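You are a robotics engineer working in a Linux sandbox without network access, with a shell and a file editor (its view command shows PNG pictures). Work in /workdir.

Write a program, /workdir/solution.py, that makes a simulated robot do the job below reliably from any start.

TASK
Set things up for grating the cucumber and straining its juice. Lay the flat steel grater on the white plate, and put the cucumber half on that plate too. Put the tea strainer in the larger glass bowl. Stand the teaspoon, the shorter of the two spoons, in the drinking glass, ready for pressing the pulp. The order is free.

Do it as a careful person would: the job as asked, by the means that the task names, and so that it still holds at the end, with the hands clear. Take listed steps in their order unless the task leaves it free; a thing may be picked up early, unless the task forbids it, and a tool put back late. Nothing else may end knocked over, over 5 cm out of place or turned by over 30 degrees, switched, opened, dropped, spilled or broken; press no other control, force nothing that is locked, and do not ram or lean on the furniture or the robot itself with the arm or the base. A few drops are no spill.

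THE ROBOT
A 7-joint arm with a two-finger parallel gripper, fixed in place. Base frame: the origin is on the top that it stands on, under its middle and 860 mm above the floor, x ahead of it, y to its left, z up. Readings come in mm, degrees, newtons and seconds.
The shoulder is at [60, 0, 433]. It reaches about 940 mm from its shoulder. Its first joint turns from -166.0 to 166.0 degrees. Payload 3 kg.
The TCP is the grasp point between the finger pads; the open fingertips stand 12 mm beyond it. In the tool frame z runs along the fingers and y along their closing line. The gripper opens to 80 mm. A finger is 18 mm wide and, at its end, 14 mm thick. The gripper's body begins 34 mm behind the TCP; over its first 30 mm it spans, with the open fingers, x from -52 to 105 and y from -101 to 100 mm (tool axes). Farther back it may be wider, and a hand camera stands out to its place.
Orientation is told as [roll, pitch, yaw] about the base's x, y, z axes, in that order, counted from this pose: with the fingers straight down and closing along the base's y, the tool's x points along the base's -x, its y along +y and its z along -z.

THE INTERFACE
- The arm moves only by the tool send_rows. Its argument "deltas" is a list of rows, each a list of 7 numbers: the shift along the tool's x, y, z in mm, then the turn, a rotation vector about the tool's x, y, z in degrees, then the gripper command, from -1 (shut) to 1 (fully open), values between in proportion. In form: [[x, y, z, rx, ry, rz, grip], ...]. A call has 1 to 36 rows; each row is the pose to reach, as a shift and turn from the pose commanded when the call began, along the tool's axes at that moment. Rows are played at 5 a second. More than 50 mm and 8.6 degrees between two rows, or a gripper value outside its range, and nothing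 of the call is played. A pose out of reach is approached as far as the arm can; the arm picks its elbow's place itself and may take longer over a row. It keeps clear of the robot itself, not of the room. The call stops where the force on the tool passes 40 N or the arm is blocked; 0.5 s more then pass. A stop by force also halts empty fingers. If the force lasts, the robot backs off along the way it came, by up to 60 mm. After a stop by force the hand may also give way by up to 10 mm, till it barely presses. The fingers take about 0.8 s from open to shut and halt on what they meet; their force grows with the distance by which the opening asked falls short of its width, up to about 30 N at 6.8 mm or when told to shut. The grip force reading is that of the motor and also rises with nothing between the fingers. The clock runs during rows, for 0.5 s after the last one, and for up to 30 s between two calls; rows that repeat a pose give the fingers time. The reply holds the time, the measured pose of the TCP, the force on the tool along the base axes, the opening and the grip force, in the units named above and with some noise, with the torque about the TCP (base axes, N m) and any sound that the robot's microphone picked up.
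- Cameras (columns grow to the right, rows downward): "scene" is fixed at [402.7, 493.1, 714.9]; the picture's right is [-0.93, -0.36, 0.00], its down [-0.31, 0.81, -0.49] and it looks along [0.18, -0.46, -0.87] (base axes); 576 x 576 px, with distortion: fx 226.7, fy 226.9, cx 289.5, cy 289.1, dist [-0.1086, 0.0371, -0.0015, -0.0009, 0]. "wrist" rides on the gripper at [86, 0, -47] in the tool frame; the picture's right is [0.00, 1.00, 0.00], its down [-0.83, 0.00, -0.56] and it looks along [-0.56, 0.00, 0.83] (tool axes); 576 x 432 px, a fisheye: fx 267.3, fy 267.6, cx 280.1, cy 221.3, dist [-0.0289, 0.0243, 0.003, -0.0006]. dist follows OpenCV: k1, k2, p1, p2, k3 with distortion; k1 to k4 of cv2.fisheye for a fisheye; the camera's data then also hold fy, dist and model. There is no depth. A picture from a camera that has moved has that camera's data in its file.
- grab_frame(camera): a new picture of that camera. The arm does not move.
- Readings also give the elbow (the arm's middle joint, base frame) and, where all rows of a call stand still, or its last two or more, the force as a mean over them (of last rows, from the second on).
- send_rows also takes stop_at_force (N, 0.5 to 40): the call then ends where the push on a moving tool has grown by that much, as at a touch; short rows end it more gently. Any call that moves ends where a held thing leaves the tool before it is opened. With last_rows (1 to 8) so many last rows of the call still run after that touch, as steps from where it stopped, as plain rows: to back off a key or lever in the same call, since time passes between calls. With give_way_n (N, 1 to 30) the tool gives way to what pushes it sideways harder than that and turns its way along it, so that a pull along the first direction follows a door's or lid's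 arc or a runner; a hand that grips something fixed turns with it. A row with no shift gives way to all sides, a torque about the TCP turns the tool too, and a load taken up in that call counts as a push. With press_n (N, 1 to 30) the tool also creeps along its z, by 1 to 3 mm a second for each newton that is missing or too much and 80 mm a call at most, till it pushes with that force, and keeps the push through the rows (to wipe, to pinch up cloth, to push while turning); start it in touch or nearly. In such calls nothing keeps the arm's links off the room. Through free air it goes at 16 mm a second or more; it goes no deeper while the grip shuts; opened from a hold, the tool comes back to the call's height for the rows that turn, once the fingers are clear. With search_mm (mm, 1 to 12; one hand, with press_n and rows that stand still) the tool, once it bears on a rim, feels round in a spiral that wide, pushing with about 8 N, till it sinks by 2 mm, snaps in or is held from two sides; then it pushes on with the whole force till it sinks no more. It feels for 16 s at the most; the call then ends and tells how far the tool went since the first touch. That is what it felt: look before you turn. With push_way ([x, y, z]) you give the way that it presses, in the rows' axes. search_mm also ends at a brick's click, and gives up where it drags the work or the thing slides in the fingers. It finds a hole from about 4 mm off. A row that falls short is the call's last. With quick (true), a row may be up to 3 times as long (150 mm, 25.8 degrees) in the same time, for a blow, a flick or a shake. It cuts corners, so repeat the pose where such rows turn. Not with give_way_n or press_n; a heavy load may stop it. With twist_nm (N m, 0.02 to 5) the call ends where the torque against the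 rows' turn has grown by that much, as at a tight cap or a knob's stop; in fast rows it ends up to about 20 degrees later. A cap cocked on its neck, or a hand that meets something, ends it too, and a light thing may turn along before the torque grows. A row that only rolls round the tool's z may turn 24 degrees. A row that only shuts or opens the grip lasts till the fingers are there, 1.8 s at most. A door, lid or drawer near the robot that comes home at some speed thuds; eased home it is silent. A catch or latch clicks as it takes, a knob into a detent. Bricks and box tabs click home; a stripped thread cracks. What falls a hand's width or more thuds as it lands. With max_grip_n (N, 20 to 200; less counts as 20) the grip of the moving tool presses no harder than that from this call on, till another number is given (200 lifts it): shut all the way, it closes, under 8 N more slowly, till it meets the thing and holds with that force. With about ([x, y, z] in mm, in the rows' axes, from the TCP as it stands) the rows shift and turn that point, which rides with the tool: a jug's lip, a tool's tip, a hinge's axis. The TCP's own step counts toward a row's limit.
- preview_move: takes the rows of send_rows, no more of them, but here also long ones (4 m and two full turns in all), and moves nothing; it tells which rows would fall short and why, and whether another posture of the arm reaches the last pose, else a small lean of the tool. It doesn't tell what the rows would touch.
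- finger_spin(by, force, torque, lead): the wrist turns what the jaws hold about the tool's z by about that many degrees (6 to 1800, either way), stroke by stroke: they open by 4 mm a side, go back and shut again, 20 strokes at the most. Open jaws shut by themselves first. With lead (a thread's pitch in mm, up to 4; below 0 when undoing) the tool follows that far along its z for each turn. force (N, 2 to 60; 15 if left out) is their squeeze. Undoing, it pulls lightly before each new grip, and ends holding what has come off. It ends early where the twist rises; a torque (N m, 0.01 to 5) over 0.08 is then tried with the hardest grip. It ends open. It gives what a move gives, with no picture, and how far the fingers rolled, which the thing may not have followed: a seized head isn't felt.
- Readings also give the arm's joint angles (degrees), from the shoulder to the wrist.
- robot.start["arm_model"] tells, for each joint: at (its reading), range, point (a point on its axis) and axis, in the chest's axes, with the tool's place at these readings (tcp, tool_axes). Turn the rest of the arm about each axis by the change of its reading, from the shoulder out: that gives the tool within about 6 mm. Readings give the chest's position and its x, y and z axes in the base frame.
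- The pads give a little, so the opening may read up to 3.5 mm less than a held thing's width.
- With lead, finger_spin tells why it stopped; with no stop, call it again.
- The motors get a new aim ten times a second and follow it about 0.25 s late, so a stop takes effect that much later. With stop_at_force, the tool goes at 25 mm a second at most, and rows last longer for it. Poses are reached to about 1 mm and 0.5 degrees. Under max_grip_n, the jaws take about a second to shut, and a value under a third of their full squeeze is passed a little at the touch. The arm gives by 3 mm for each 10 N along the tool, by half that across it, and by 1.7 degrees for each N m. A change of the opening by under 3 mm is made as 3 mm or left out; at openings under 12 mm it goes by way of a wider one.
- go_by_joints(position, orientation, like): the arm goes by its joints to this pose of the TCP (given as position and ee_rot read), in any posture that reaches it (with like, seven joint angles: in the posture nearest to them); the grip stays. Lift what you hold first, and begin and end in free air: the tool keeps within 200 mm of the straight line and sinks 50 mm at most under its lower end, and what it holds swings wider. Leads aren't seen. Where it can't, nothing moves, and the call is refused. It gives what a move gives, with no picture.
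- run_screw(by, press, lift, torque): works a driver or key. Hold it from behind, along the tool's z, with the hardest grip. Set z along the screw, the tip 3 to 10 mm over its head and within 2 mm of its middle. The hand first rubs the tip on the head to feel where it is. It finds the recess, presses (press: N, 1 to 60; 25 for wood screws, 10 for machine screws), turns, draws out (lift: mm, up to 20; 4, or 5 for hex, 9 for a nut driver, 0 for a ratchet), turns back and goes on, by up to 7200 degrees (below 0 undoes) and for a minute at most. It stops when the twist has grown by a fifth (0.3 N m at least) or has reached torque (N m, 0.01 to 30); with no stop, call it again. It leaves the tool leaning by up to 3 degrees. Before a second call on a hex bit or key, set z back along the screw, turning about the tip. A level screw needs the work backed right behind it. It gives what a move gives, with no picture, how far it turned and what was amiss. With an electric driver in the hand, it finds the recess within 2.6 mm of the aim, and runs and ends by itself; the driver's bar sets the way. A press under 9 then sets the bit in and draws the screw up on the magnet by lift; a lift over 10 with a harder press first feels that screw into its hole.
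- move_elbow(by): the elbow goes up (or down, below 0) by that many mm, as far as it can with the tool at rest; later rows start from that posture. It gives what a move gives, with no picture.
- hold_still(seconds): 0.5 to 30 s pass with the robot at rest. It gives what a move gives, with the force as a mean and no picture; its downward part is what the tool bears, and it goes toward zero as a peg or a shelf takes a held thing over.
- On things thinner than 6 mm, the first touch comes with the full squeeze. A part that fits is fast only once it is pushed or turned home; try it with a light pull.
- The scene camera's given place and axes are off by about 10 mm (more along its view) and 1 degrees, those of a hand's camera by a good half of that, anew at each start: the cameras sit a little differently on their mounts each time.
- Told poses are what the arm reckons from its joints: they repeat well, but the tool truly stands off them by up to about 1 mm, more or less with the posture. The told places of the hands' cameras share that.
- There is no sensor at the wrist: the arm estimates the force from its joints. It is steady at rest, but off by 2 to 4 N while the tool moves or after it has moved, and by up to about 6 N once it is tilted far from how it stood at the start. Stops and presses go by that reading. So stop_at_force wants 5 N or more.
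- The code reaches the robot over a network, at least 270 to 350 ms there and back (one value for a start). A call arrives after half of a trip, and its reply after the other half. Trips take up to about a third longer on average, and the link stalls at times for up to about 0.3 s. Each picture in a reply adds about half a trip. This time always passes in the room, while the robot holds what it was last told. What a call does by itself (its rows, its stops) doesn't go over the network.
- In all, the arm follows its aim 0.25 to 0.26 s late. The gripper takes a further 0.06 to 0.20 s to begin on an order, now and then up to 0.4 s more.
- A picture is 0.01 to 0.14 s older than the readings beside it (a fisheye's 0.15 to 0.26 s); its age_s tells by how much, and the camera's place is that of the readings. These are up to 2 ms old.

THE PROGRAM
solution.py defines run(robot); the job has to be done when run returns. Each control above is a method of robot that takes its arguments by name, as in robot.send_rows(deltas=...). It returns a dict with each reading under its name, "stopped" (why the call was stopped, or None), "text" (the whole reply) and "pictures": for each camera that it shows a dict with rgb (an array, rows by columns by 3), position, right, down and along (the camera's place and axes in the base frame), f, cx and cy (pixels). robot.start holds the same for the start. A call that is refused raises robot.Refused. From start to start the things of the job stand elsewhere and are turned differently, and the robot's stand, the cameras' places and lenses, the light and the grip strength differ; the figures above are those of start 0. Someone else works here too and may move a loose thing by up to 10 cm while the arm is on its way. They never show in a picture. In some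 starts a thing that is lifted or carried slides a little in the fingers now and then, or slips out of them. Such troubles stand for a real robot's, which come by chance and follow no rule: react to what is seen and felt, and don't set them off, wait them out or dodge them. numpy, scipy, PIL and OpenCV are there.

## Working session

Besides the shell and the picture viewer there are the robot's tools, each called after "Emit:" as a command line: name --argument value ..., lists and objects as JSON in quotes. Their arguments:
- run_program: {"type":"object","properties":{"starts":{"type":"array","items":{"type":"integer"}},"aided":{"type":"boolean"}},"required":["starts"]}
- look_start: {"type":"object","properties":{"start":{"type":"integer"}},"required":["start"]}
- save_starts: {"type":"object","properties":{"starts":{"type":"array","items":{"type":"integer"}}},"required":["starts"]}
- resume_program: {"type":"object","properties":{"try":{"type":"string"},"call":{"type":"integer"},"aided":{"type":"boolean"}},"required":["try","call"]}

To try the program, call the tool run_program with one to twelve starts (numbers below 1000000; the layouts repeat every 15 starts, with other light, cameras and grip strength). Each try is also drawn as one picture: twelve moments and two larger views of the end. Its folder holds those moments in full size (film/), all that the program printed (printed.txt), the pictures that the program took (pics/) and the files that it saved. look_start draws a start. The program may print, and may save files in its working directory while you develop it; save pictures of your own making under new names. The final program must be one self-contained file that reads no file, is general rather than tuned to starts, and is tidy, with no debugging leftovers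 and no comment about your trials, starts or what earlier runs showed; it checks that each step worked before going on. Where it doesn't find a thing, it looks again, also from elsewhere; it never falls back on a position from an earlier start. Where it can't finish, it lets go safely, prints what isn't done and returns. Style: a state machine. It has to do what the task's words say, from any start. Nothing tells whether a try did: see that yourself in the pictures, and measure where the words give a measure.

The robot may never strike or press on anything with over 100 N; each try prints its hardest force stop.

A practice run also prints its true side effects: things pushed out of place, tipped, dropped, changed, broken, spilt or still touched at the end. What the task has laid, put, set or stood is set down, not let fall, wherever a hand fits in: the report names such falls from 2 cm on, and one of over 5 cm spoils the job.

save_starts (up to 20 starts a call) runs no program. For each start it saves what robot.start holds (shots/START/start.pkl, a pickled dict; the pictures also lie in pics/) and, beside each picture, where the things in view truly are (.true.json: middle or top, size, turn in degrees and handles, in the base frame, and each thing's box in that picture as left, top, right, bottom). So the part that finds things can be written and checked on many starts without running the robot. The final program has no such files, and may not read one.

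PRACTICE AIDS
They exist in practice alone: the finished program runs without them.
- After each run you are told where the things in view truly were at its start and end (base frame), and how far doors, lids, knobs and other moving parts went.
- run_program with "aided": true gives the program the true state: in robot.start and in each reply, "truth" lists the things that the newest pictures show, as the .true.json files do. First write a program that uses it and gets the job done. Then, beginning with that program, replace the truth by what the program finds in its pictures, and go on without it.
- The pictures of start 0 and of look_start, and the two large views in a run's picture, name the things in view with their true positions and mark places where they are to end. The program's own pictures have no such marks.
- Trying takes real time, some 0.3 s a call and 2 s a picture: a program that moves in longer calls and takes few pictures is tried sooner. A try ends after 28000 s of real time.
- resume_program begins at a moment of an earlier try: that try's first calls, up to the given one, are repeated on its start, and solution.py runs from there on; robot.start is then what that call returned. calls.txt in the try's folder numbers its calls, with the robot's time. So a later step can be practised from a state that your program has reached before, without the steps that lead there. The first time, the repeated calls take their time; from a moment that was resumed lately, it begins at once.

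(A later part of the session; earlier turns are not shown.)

View /workdir/pics/m0.png

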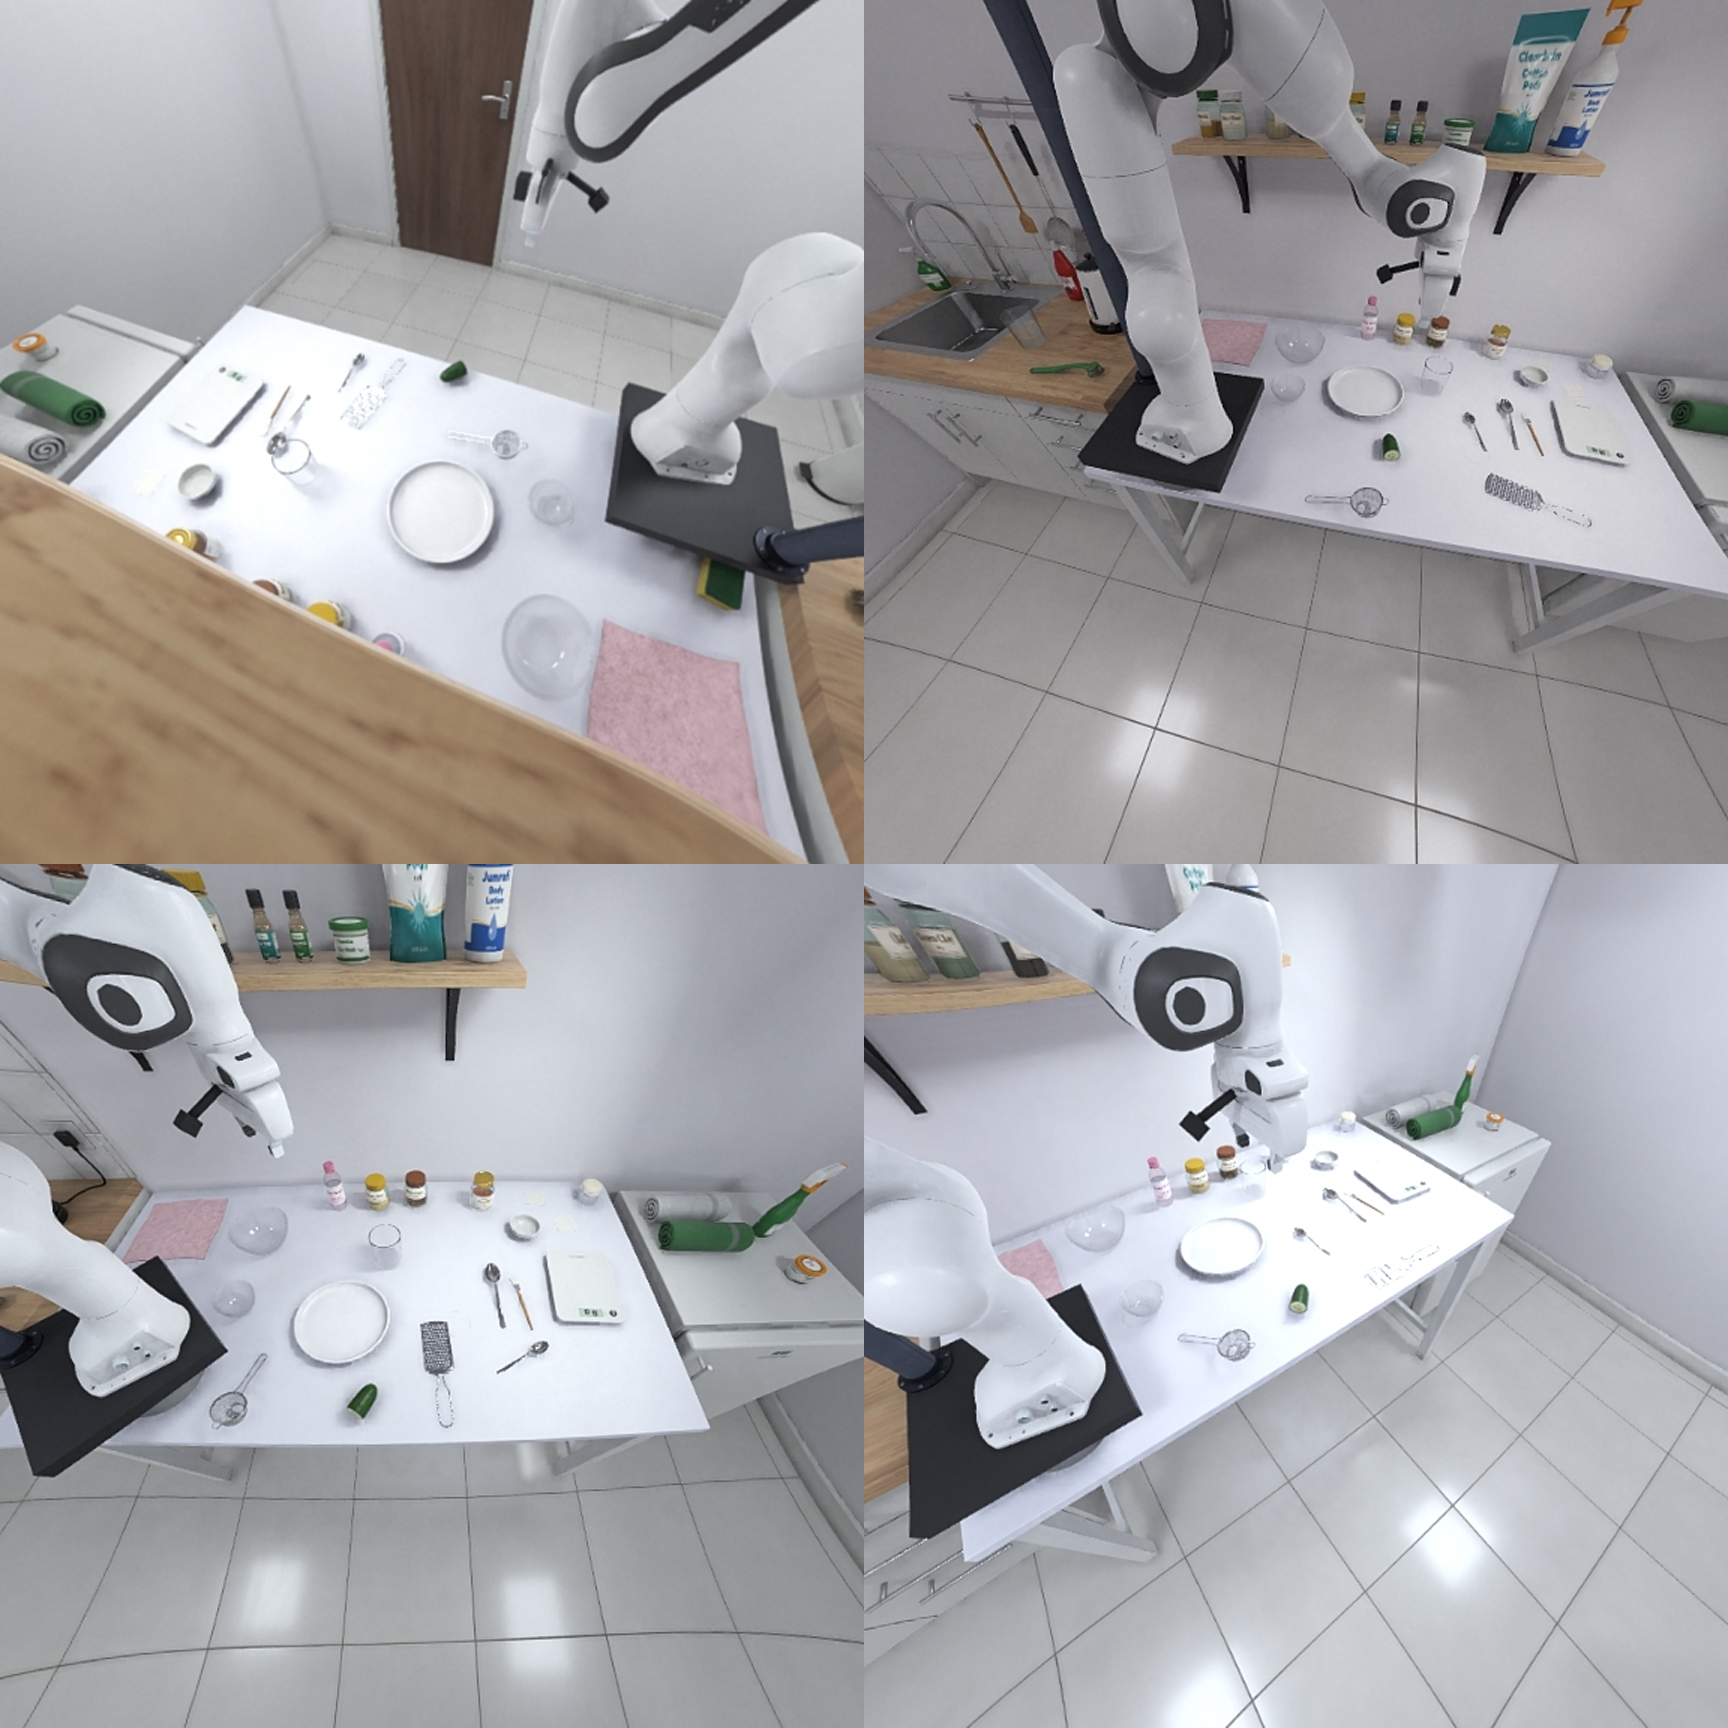

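View /workdir/pics/m4.png

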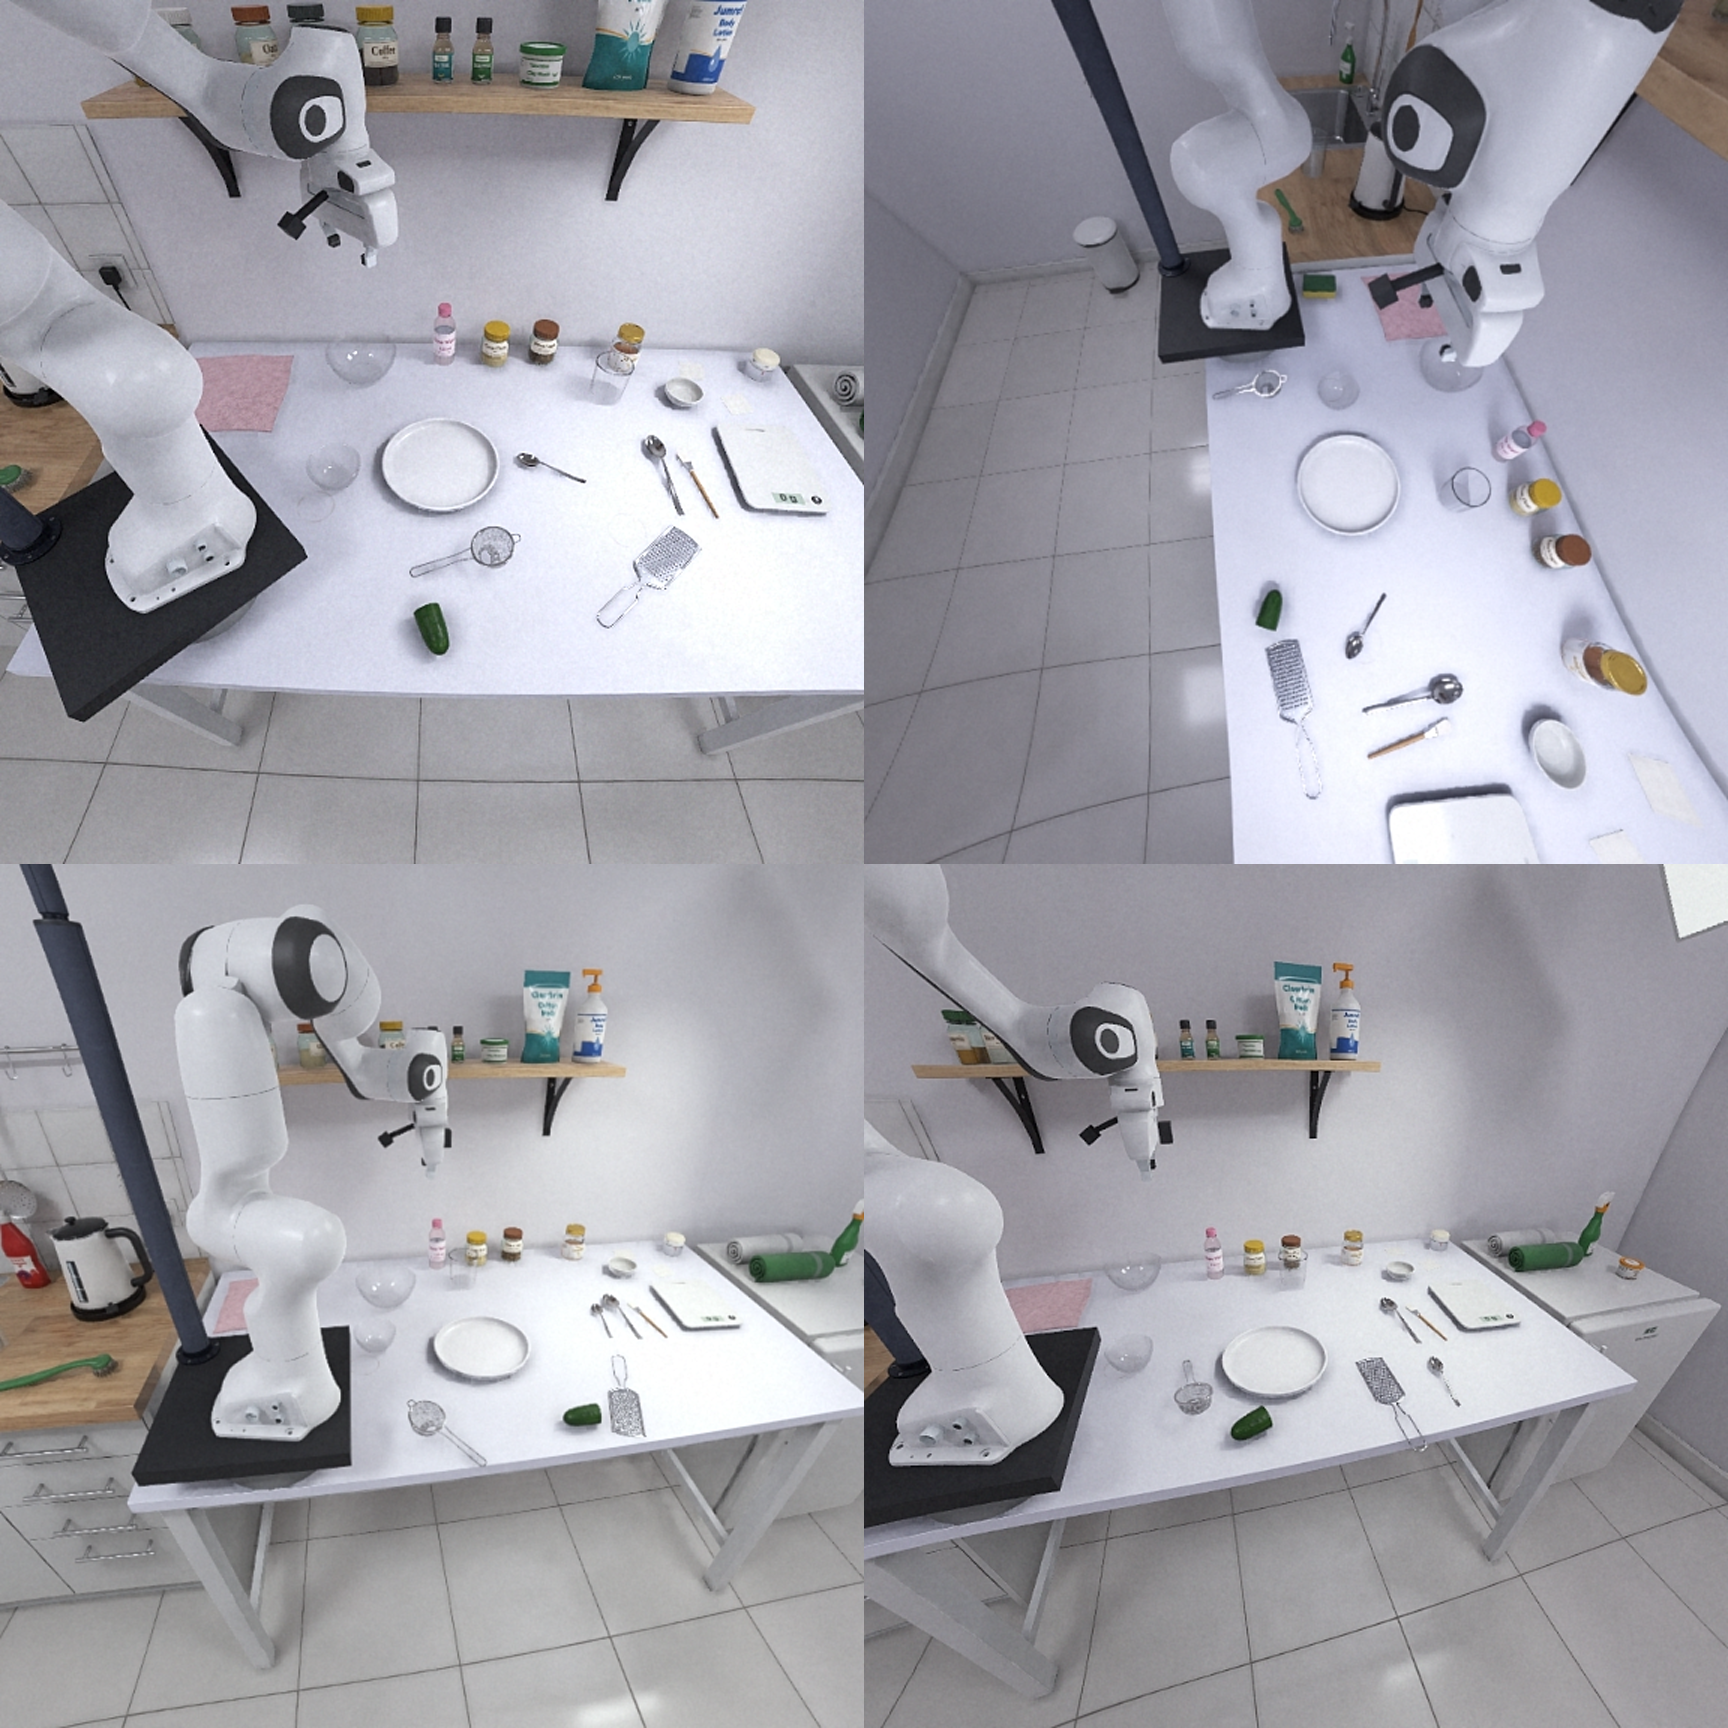

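View /workdir/pics/m8.png

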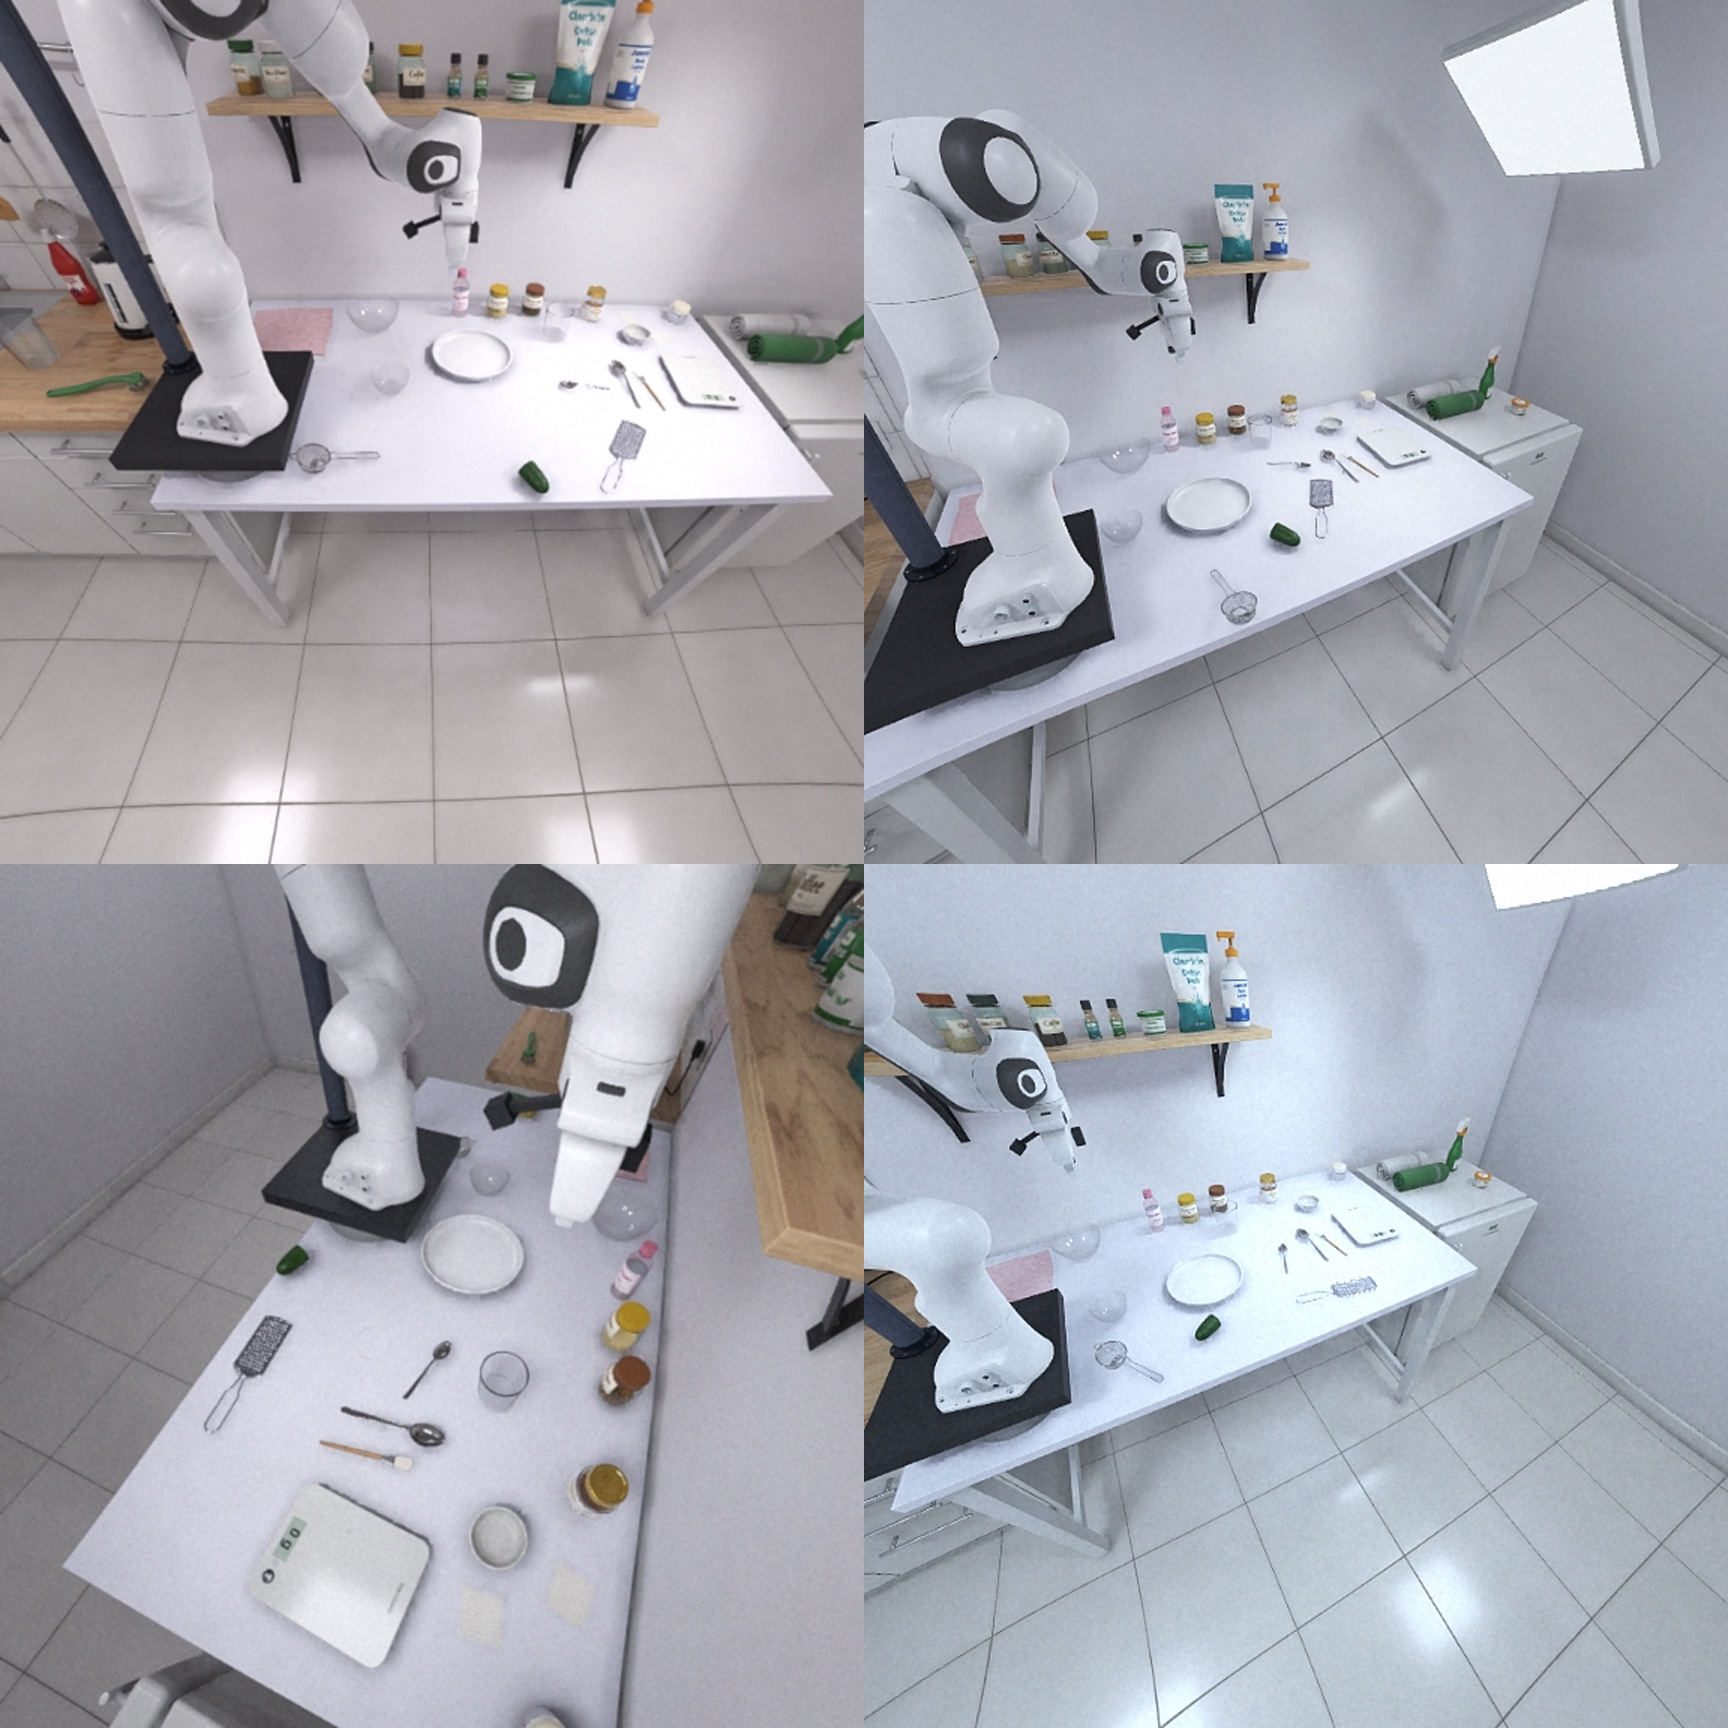

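View /workdir/pics/m12.png

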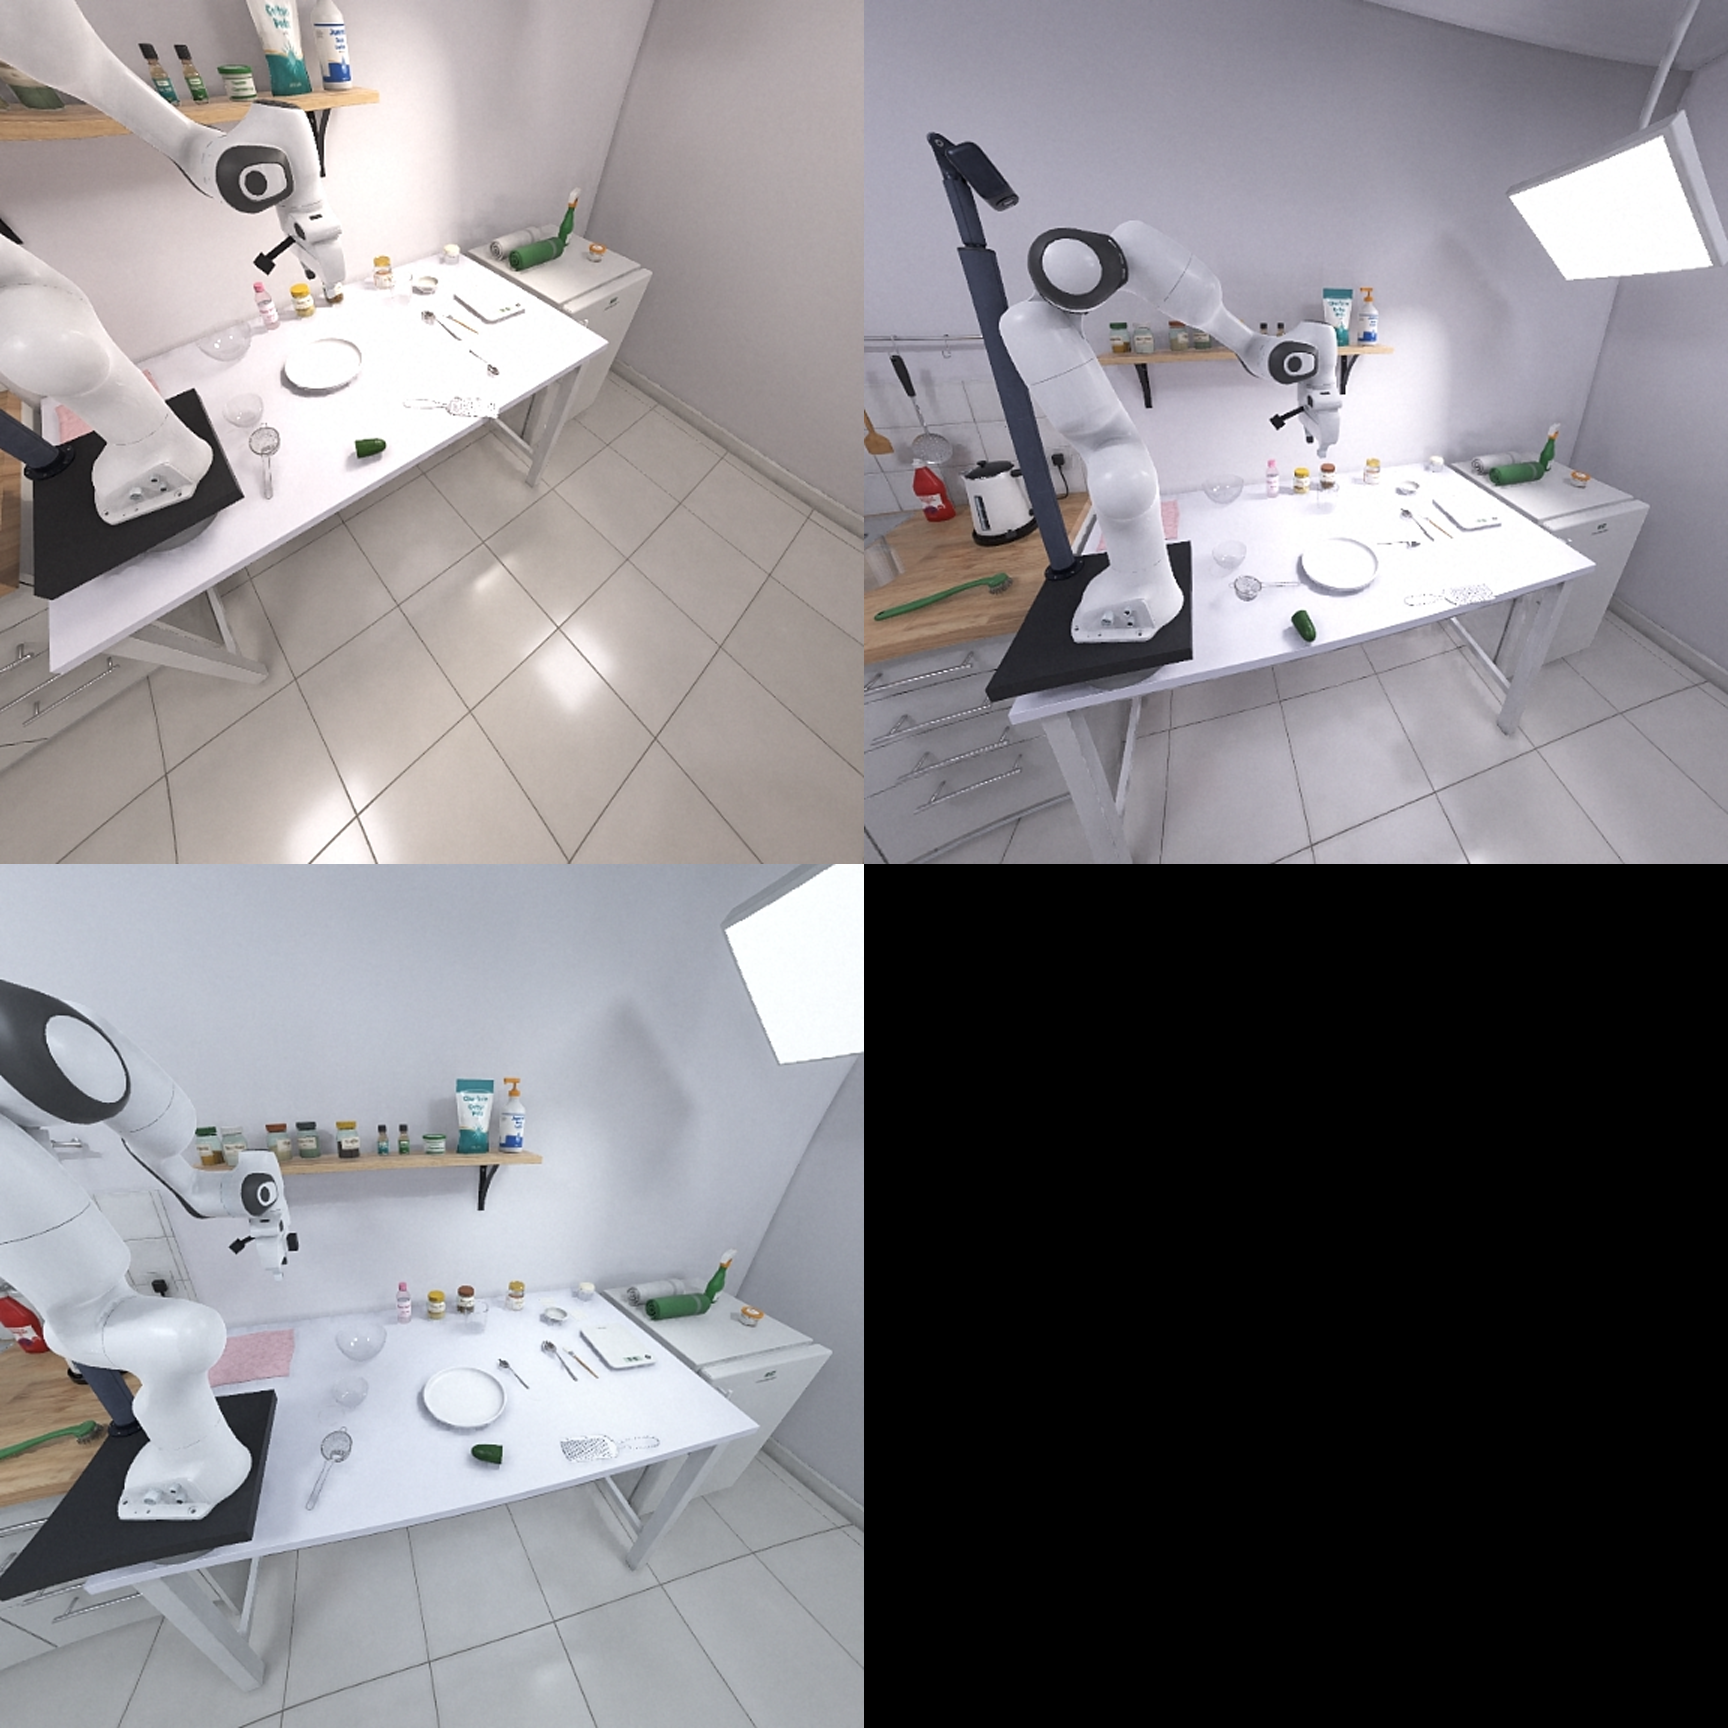

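```bash
cd /workdir; which gcc g++ cc clang; python3 -c "
import numpy; numpy.show_config()" | grep -i -A3 '"blas"' | head; lscpu | grep -E 'Model name|Flags' | cut -c1-600
mkdir -p dev; cat > dev/probe1.py <<'EOF'
import numpy as np, time, pickle, os
from scipy.spatial.transform import Rotation as Rot
R0=np.diag([-1.,1,-1])
def pose(r): return np.array(r['position'],float), Rot.from_euler('xyz',r['ee_rot'],degrees=True).as_matrix()@R0
def ori(yaw,tilt):
    return Rot.from_euler('ZY',[yaw,-tilt],degrees=True).as_matrix()@R0
class A:
    def __init__(s,robot):
        s.robot=robot; s.r=robot.start; s.p,s.R=pose(s.r); s.g=1
    def go(s,p,R,**kw):
        p=np.array(p,float)
        while True:
            d=s.R.T@(p-s.p); rv=Rot.from_matrix(s.R.T@R).as_rotvec(degrees=True)
            n=max(1,int(np.ceil(max(np.linalg.norm(d)/40,np.linalg.norm(rv)/7))))
            m=min(n,34)
            rows=[[*(d*k/n),*(rv*k/n),s.g] for k in range(1,m+1)]
            rows+=[rows[-1]]*2
            t=time.time()
            s.r=s.robot.send_rows(deltas=[[float(v) for v in r] for r in rows],**kw)
            s.p=s.p+s.R@d*m/n; s.R=s.R@Rot.from_rotvec(rv*m/n,degrees=True).as_matrix()
            pm,Rm=pose(s.r)
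            print('dt',round(time.time()-t,1),'err',np.round(pm-s.p,1),np.round(Rot.from_matrix(Rm@s.R.T).as_rotvec(degrees=True),2),s.r['stopped'],s.r['joint angles'],list(s.r['pictures']))
            if m==n: break
def run(robot):
    print(os.getcwd(),os.listdir('.'),[m for m in dir(robot) if not m.startswith('_')])
    print(robot.start.keys())
    T={t['name']:t for t in robot.start['truth']}
    a=A(robot)
    for name in ['tea strainer','cucumber half','grater','teaspoon','tumbler','plate','large glass bowl']:
        c=np.array(T[name]['centre'])
        az=np.degrees(np.arctan2(c[1],c[0]-60))
        r=np.hypot(c[1],c[0]-60)
        R=ori(az,0)
        rr=min(r-10,740)
        z=130 if name not in('tumbler','large glass bowl') else 170
        p=np.array([60+rr*np.cos(np.radians(az)),rr*np.sin(np.radians(az)),z])
        a.go([*a.p[:2],max(200,a.p[2])],a.R)
        a.go([*p[:2],200],R)
        a.go(p,R)
        print(name); print(a.r['text'])
        t=time.time(); g=robot.grab_frame(camera='wrist'); print('grab',time.time()-t, g.keys(), type(g['pictures']['wrist']))
    print(g['text']); print(g['truth'])
    print(robot.preview_move(deltas=[[-600,0,0,0,0,0,1]]))
    print(robot.preview_move(deltas=[[0,0,-30,0,0,0,1]]))
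    print(robot.preview_move(deltas=[[0,0,-30,0,0,170,1]])['text'])
    print(robot.preview_move(deltas=[[0,0,-30,0,0,-170,1]])['text'])
    print(robot.hold_still(seconds=0.5)['text'])
EOF
cp dev/probe1.py solution.py
```

```text
    "blas": {
      "name": "scipy-openblas",
      "found": true,
      "version": "0.3.30",which: no gcc in (/usr/local/sbin:/usr/local/bin:/usr/sbin:/usr/bin:/sbin:/bin)
which: no g++ in (/usr/local/sbin:/usr/local/bin:/usr/sbin:/usr/bin:/sbin:/bin)
which: no cc in (/usr/local/sbin:/usr/local/bin:/usr/sbin:/usr/bin:/sbin:/bin)
which: no clang in (/usr/local/sbin:/usr/local/bin:/usr/sbin:/usr/bin:/sbin:/bin)
numpy/__config__.py:155: UserWarning: Install `pyyaml` for better output
  warnings.warn("Install `pyyaml` for better output", stacklevel=1)
bash: lscpu: command not found
```

Emit:
run_program --starts '[1]' --aided true

```text
start 1: the program ran to its end; ended at 49 s after 33 calls; force stops 0; side effects: none; picture: runs/002_start1/film.png
truly, at the start (base frame, mm): grater middle [863.0, 36.0, 2.0], turned 73.0 degrees; plate middle [419.0, 326.0, 11.0], turned 91.0 degrees; cucumber half middle [501.0, 125.0, 19.0], turned -79.0 degrees; tea strainer middle [412.0, -62.0, 24.0], turned 1.0 degrees; large glass bowl middle [193.0, 463.0, 35.0], turned -98.0 degrees; teaspoon middle [734.0, 236.0, 7.0], turned 108.0 degrees; tumbler middle [616.0, 393.0, 46.0], turned -129.0 degrees; small glass bowl middle [200.0, 266.0, 24.0], turned 0.0 degrees
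truly, at the end (base frame, mm): grater middle [863.0, 36.0, 2.0], turned 73.0 degrees; plate middle [419.0, 326.0, 11.0], turned 91.0 degrees; cucumber half middle [501.0, 125.0, 19.0], turned -79.0 degrees; tea strainer middle [412.0, -62.0, 24.0], turned 1.0 degrees; large glass bowl middle [193.0, 463.0, 35.0], turned -98.0 degrees; teaspoon middle [734.0, 236.0, 7.0], turned 108.0 degrees; tumbler middle [616.0, 393.0, 46.0], turned -129.0 degrees; small glass bowl middle [200.0, 266.0, 24.0], turned 0.0 degrees; lid middle [400.0, 626.0, 144.0], turned 8.0 degrees; rose water bottle middle [400.0, 626.0, 74.0], turned 8.0 degrees; face cloth middle [-84.0, 502.0, 3.0], its own corners [[-205.0, 365.0, 4.0], [44.0, 378.0, 3.0], [33.0, 630.0, 4.0], [-216.0, 617.0, 4.0]], 100% lying open; lid middle [520.0, 631.0, 86.0], turned -6.0 degrees; gram flour jar middle [520.0, 631.0, 45.0], turned -6.0 degrees
truly, parts that move: kitchen scale tare button slides from 0 (shut) to 2 (open) mm: -0 at the start, -0 to -0 on the way, -0 at the end
 'size': [69.0, 249.0, 6.0], 'yaw': 73.0, 'tilt': 0, 'foot_top_z': [-1.0, 5.0]}, {'name': 'plate', 'centre': [419.0, 326.0, 11.0], 'size': [223.0, 223.0, 22.0], 'yaw': 91.0, 'tilt': 0, 'foot_top_z': [0.0, 22.0]}, {'name': 'cucumber half', 'centre': [501.0, 125.0, 19.0], 'size': [71.0, 41.0, 41.0], 'yaw': -79.0, 'tilt': 3, 'foot_top_z': [-3.0, 42.0]}, {'name': 'tea strainer', 'centre': [412.0, -62.0, 24.0], 'size': [184.0, 65.0, 47.0], 'yaw': 1.0, 'tilt': 0, 'foot_top_z': [0.0, 47.0], 'handles': [[372.0, -63.0, 14.0]]}, {'name': 'large glass bowl', 'centre': [193.0, 463.0, 35.0], 'size': [160.0, 158.0, 69.0], 'yaw': -98.0, 'tilt': 0, 'foot_top_z': [0.0, 69.0]}, {'name': 'teaspoon', 'centre': [734.0, 236.0, 7.0], 'size': [140.0, 29.0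, 14.0], 'yaw': 108.0, 'tilt': 0, 'foot_top_z': [0.0, 14.0], 'handles': [[740.0, 218.0, 7.0]]}, {'name': 'tumbler', 'centre': [616.0, 393.0, 46.0], 'size': [80.0, 78.0, 92.0], 'yaw': -129.0, 'tilt': 0, 'foot_top_z': [0.0, 92.0]}, {'name': 'small glass bowl', 'centre': [200.0, 266.0, 24.0], 'size': [100.0, 98.0, 49.0], 'yaw': 0.0, 'tilt': 0, 'foot_top_z': [0.0, 49.0]}, {'name': 'lid', 'centre': [400.0, 626.0, 144.0], 'size': [28.0, 28.0, 16.0], 'yaw': 8.0, 'tilt': 0, 'foot_top_z': [136.0, 152.0]}, {'name': 'rose water bottle', 'centre': [400.0, 626.0, 74.0], 'size': [48.0, 48.0, 148.0], 'yaw': 8.0, 'tilt': 0, 'foot_top_z': [0.0, 148.0]}, {'name': 'face cloth', 'centre': [-84.0, 502.0, 3.0], 'corners': [[33.0, 630.0, 4.0], [-216.0, 617.0, 4.0], [-205.0, 365.0, 4.0], [44.0, 378.0, 3.0]], 'top_z': 5.0, 'own_corners': [[-205.0, 365.0, 4.0], [44.0, 378.0, 3.0], [33.0, 630.0, 4.0], [-216.0, 617.0, 4.0]], 'lies_open': 1.0}, {'name': 'lid', 'centre': [520.0, 631.0, 86.0], 'size': [58.0, 57.0, 15.0], 'yaw': -6.0, 'tilt': 0, 'foot_top_z': [79.0, 94.0]}, {'name': 'gram flour jar', 'centre': [520.0, 631.0, 45.0], 'size': [68.0, 68.0, 90.0], 'yaw': -6.0, 'tilt': 0, 'foot_top_z': [0.0, 90.0]}], 'pictures': {}}
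would fall short: row 1 (row 1: the arm would meet the robot's body; short by 3.0 mm and 19.0 degrees; another posture of the arm reaches the last pose)
every row is in reach
t: 49.2
position: [190.1, 453.2, 169.6]
ee_rot: [0.0, -0.2, 73.9]
wrist_force: [-1.7, -0.7, 0.5]
mean force: [-1.73, -0.57, 0.41]
moment: [0.04, -0.03, 0.13]
width: 80.0
grip_force: 0.0
joint angles: [63.5, 18.0, 9.2, 142.3, -8.3, 19.9, 6.1]
elbow: [125.8, 162.1, 709.2]
chest position: [0.2, 0.0, 432.8]
chest axes: [[1.0, 0.0, 0.0], [0.0, 1.0, 0.0], [0.0, 0.0, 1.0]]
```

```bash
cd /workdir; cat > dev/mont.py <<'EOF'
import sys,cv2,numpy as np
def mont(files,out,cols=3,scale=1.0):
    ims=[cv2.imread(f) if isinstance(f,str) else f for f in files]
    ims=[cv2.cvtColor(i,cv2.COLOR_GRAY2BGR) if i.ndim==2 else i for i in ims]
    ims=[cv2.resize(i,None,fx=scale,fy=scale,interpolation=cv2.INTER_CUBIC if scale>1 else cv2.INTER_AREA) for i in ims]
    h=max(i.shape[0] for i in ims); w=max(i.shape[1] for i in ims)
    rows=(len(ims)+cols-1)//cols
    M=np.zeros((h*rows,w*cols,3),np.uint8)
    for k,i in enumerate(ims): M[k//cols*h:k//cols*h+i.shape[0],k%cols*w:k%cols*w+i.shape[1]]=i
    cv2.imwrite(out,M)
if __name__=='__main__':
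    mont(sys.argv[4:],sys.argv[1],int(sys.argv[2]),float(sys.argv[3]))
EOF
python3 dev/mont.py pics/a.png 3 1 runs/002_start1/pics/*_wrist.png; cat runs/002_start1/pics/005_wrist.json
```

```text
{"position": [317.6, -45.8, 177.8], "right": [0.1705, 0.9854, -0.0016], "down": [0.8159, -0.1402, 0.5609], "along": [0.5524, -0.0969, -0.8279], "f": 267.3, "cx": 280.1, "cy": 221.3, "fy": 267.6, "dist": [-0.0289, 0.0243, 0.003, -0.0006], "model": "fisheye", "age_s": 0.216}
```

View /workdir/pics/a.png

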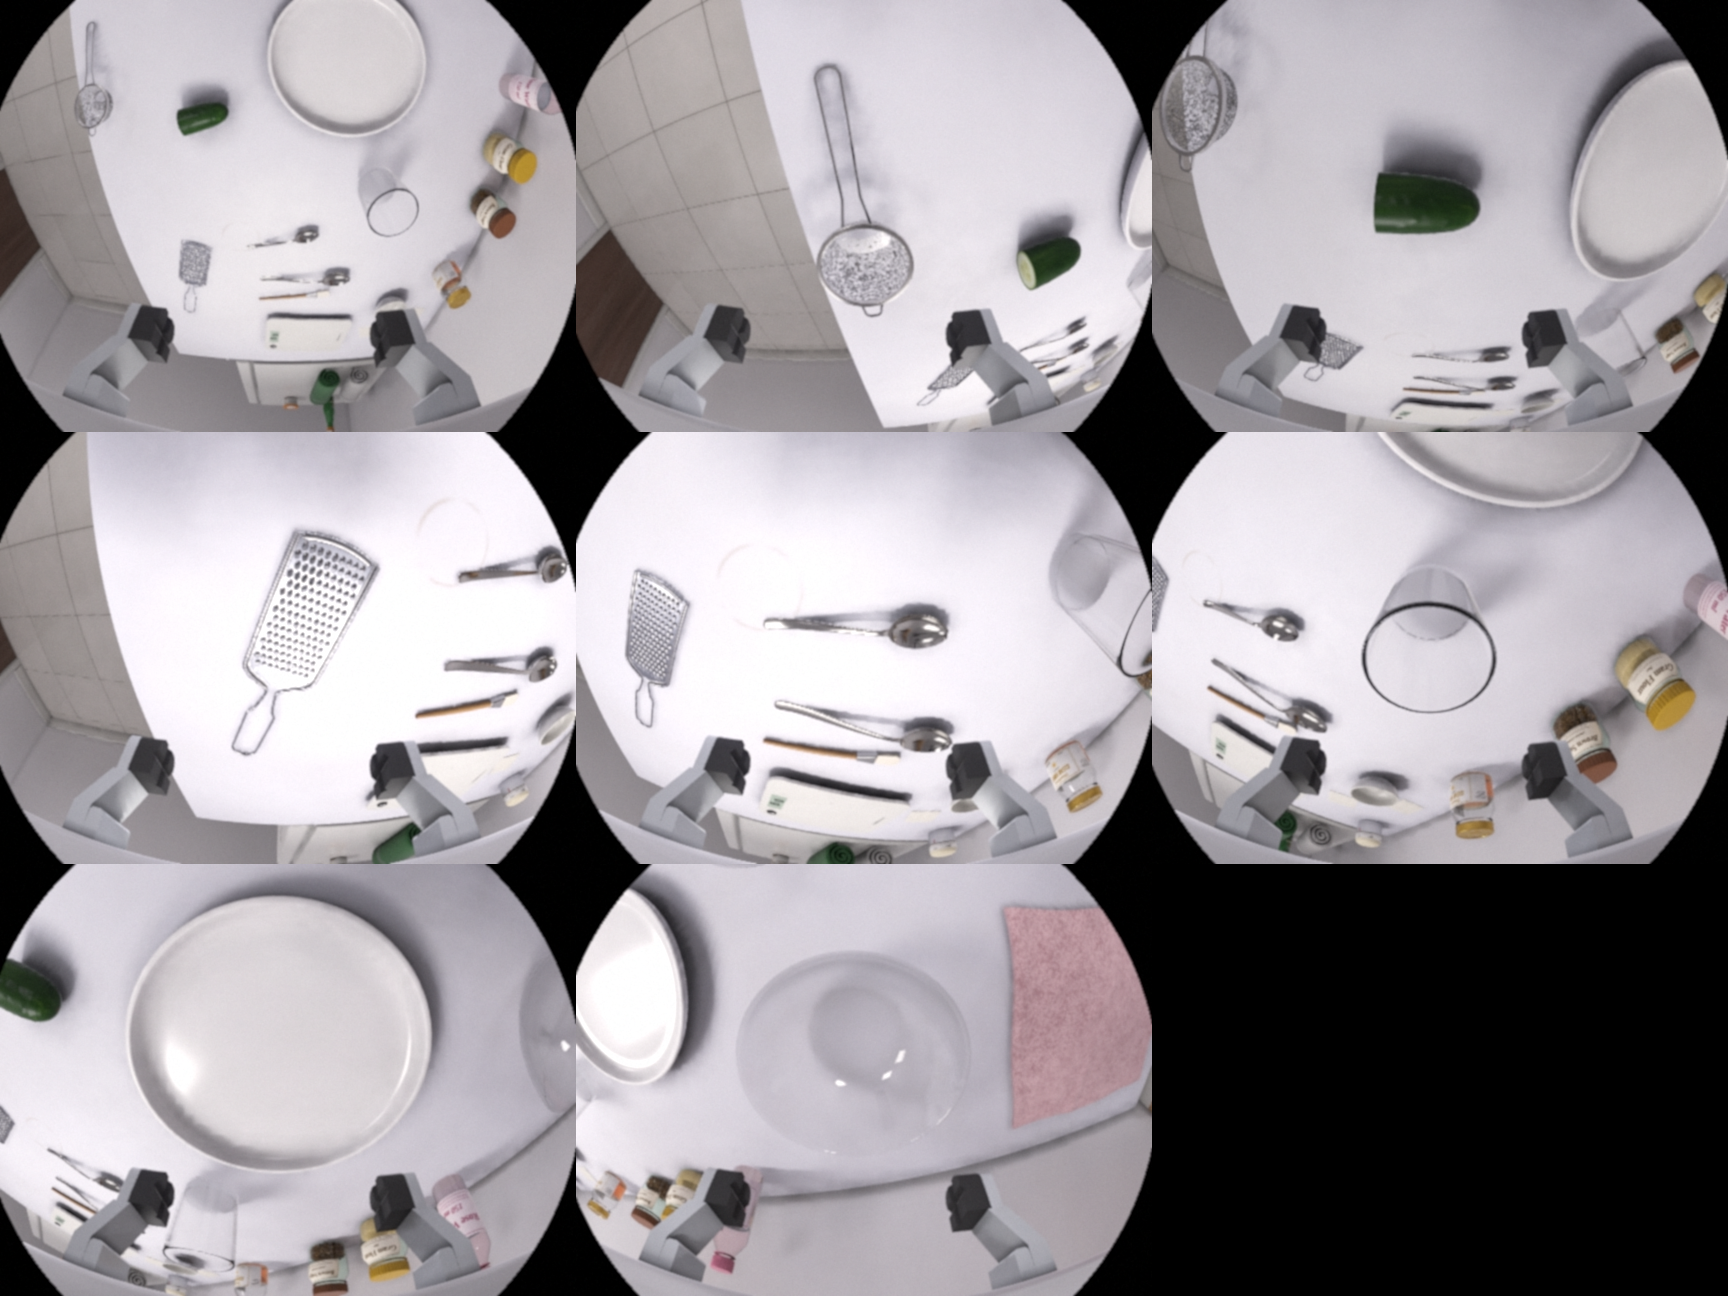

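```bash
cd /workdir
python3 -c "
import pickle,cv2,numpy as np,sys
sys.path.insert(0,'dev'); from mont import mont
ims=[]
for i in range(15):
    p=pickle.load(open(f'shots/{i}/start.pkl','rb'))['pictures']['wrist']
    print(p['f'],p['fy'],p['cx'],p['cy'],p['dist'],end='; ')
    ims.append(p['rgb'][270:,:,::-1].copy())
mont(ims,'pics/a.png',3)
"
```

```text
267.3 267.6 280.1 221.3 [-0.0289  0.0243  0.003  -0.0006]; 267.3 267.6 280.1 221.3 [-0.0289  0.0243  0.003  -0.0006]; 267.3 267.6 280.1 221.3 [-0.0289  0.0243  0.003  -0.0006]; 267.3 267.6 280.1 221.3 [-0.0289  0.0243  0.003  -0.0006]; 267.3 267.6 280.1 221.3 [-0.0289  0.0243  0.003  -0.0006]; 267.3 267.6 280.1 221.3 [-0.0289  0.0243  0.003  -0.0006]; 267.3 267.6 280.1 221.3 [-0.0289  0.0243  0.003  -0.0006]; 267.3 267.6 280.1 221.3 [-0.0289  0.0243  0.003  -0.0006]; 267.3 267.6 280.1 221.3 [-0.0289  0.0243  0.003  -0.0006]; 267.3 267.6 280.1 221.3 [-0.0289  0.0243  0.003  -0.0006]; 267.3 267.6 280.1 221.3 [-0.0289  0.0243  0.003  -0.0006]; 267.3 267.6 280.1 221.3 [-0.0289  0.0243  0.003  -0.0006]; 267.3 267.6 280.1 221.3 [-0.0289  0.0243  0.003  -0.0006]; 267.3 267.6 280.1 221.3 [-0.0289  0.0243  0.003  -0.0006]; 267.3 267.6 280.1 221.3 [-0.0289  0.0243  0.003  -0.0006]; 
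```

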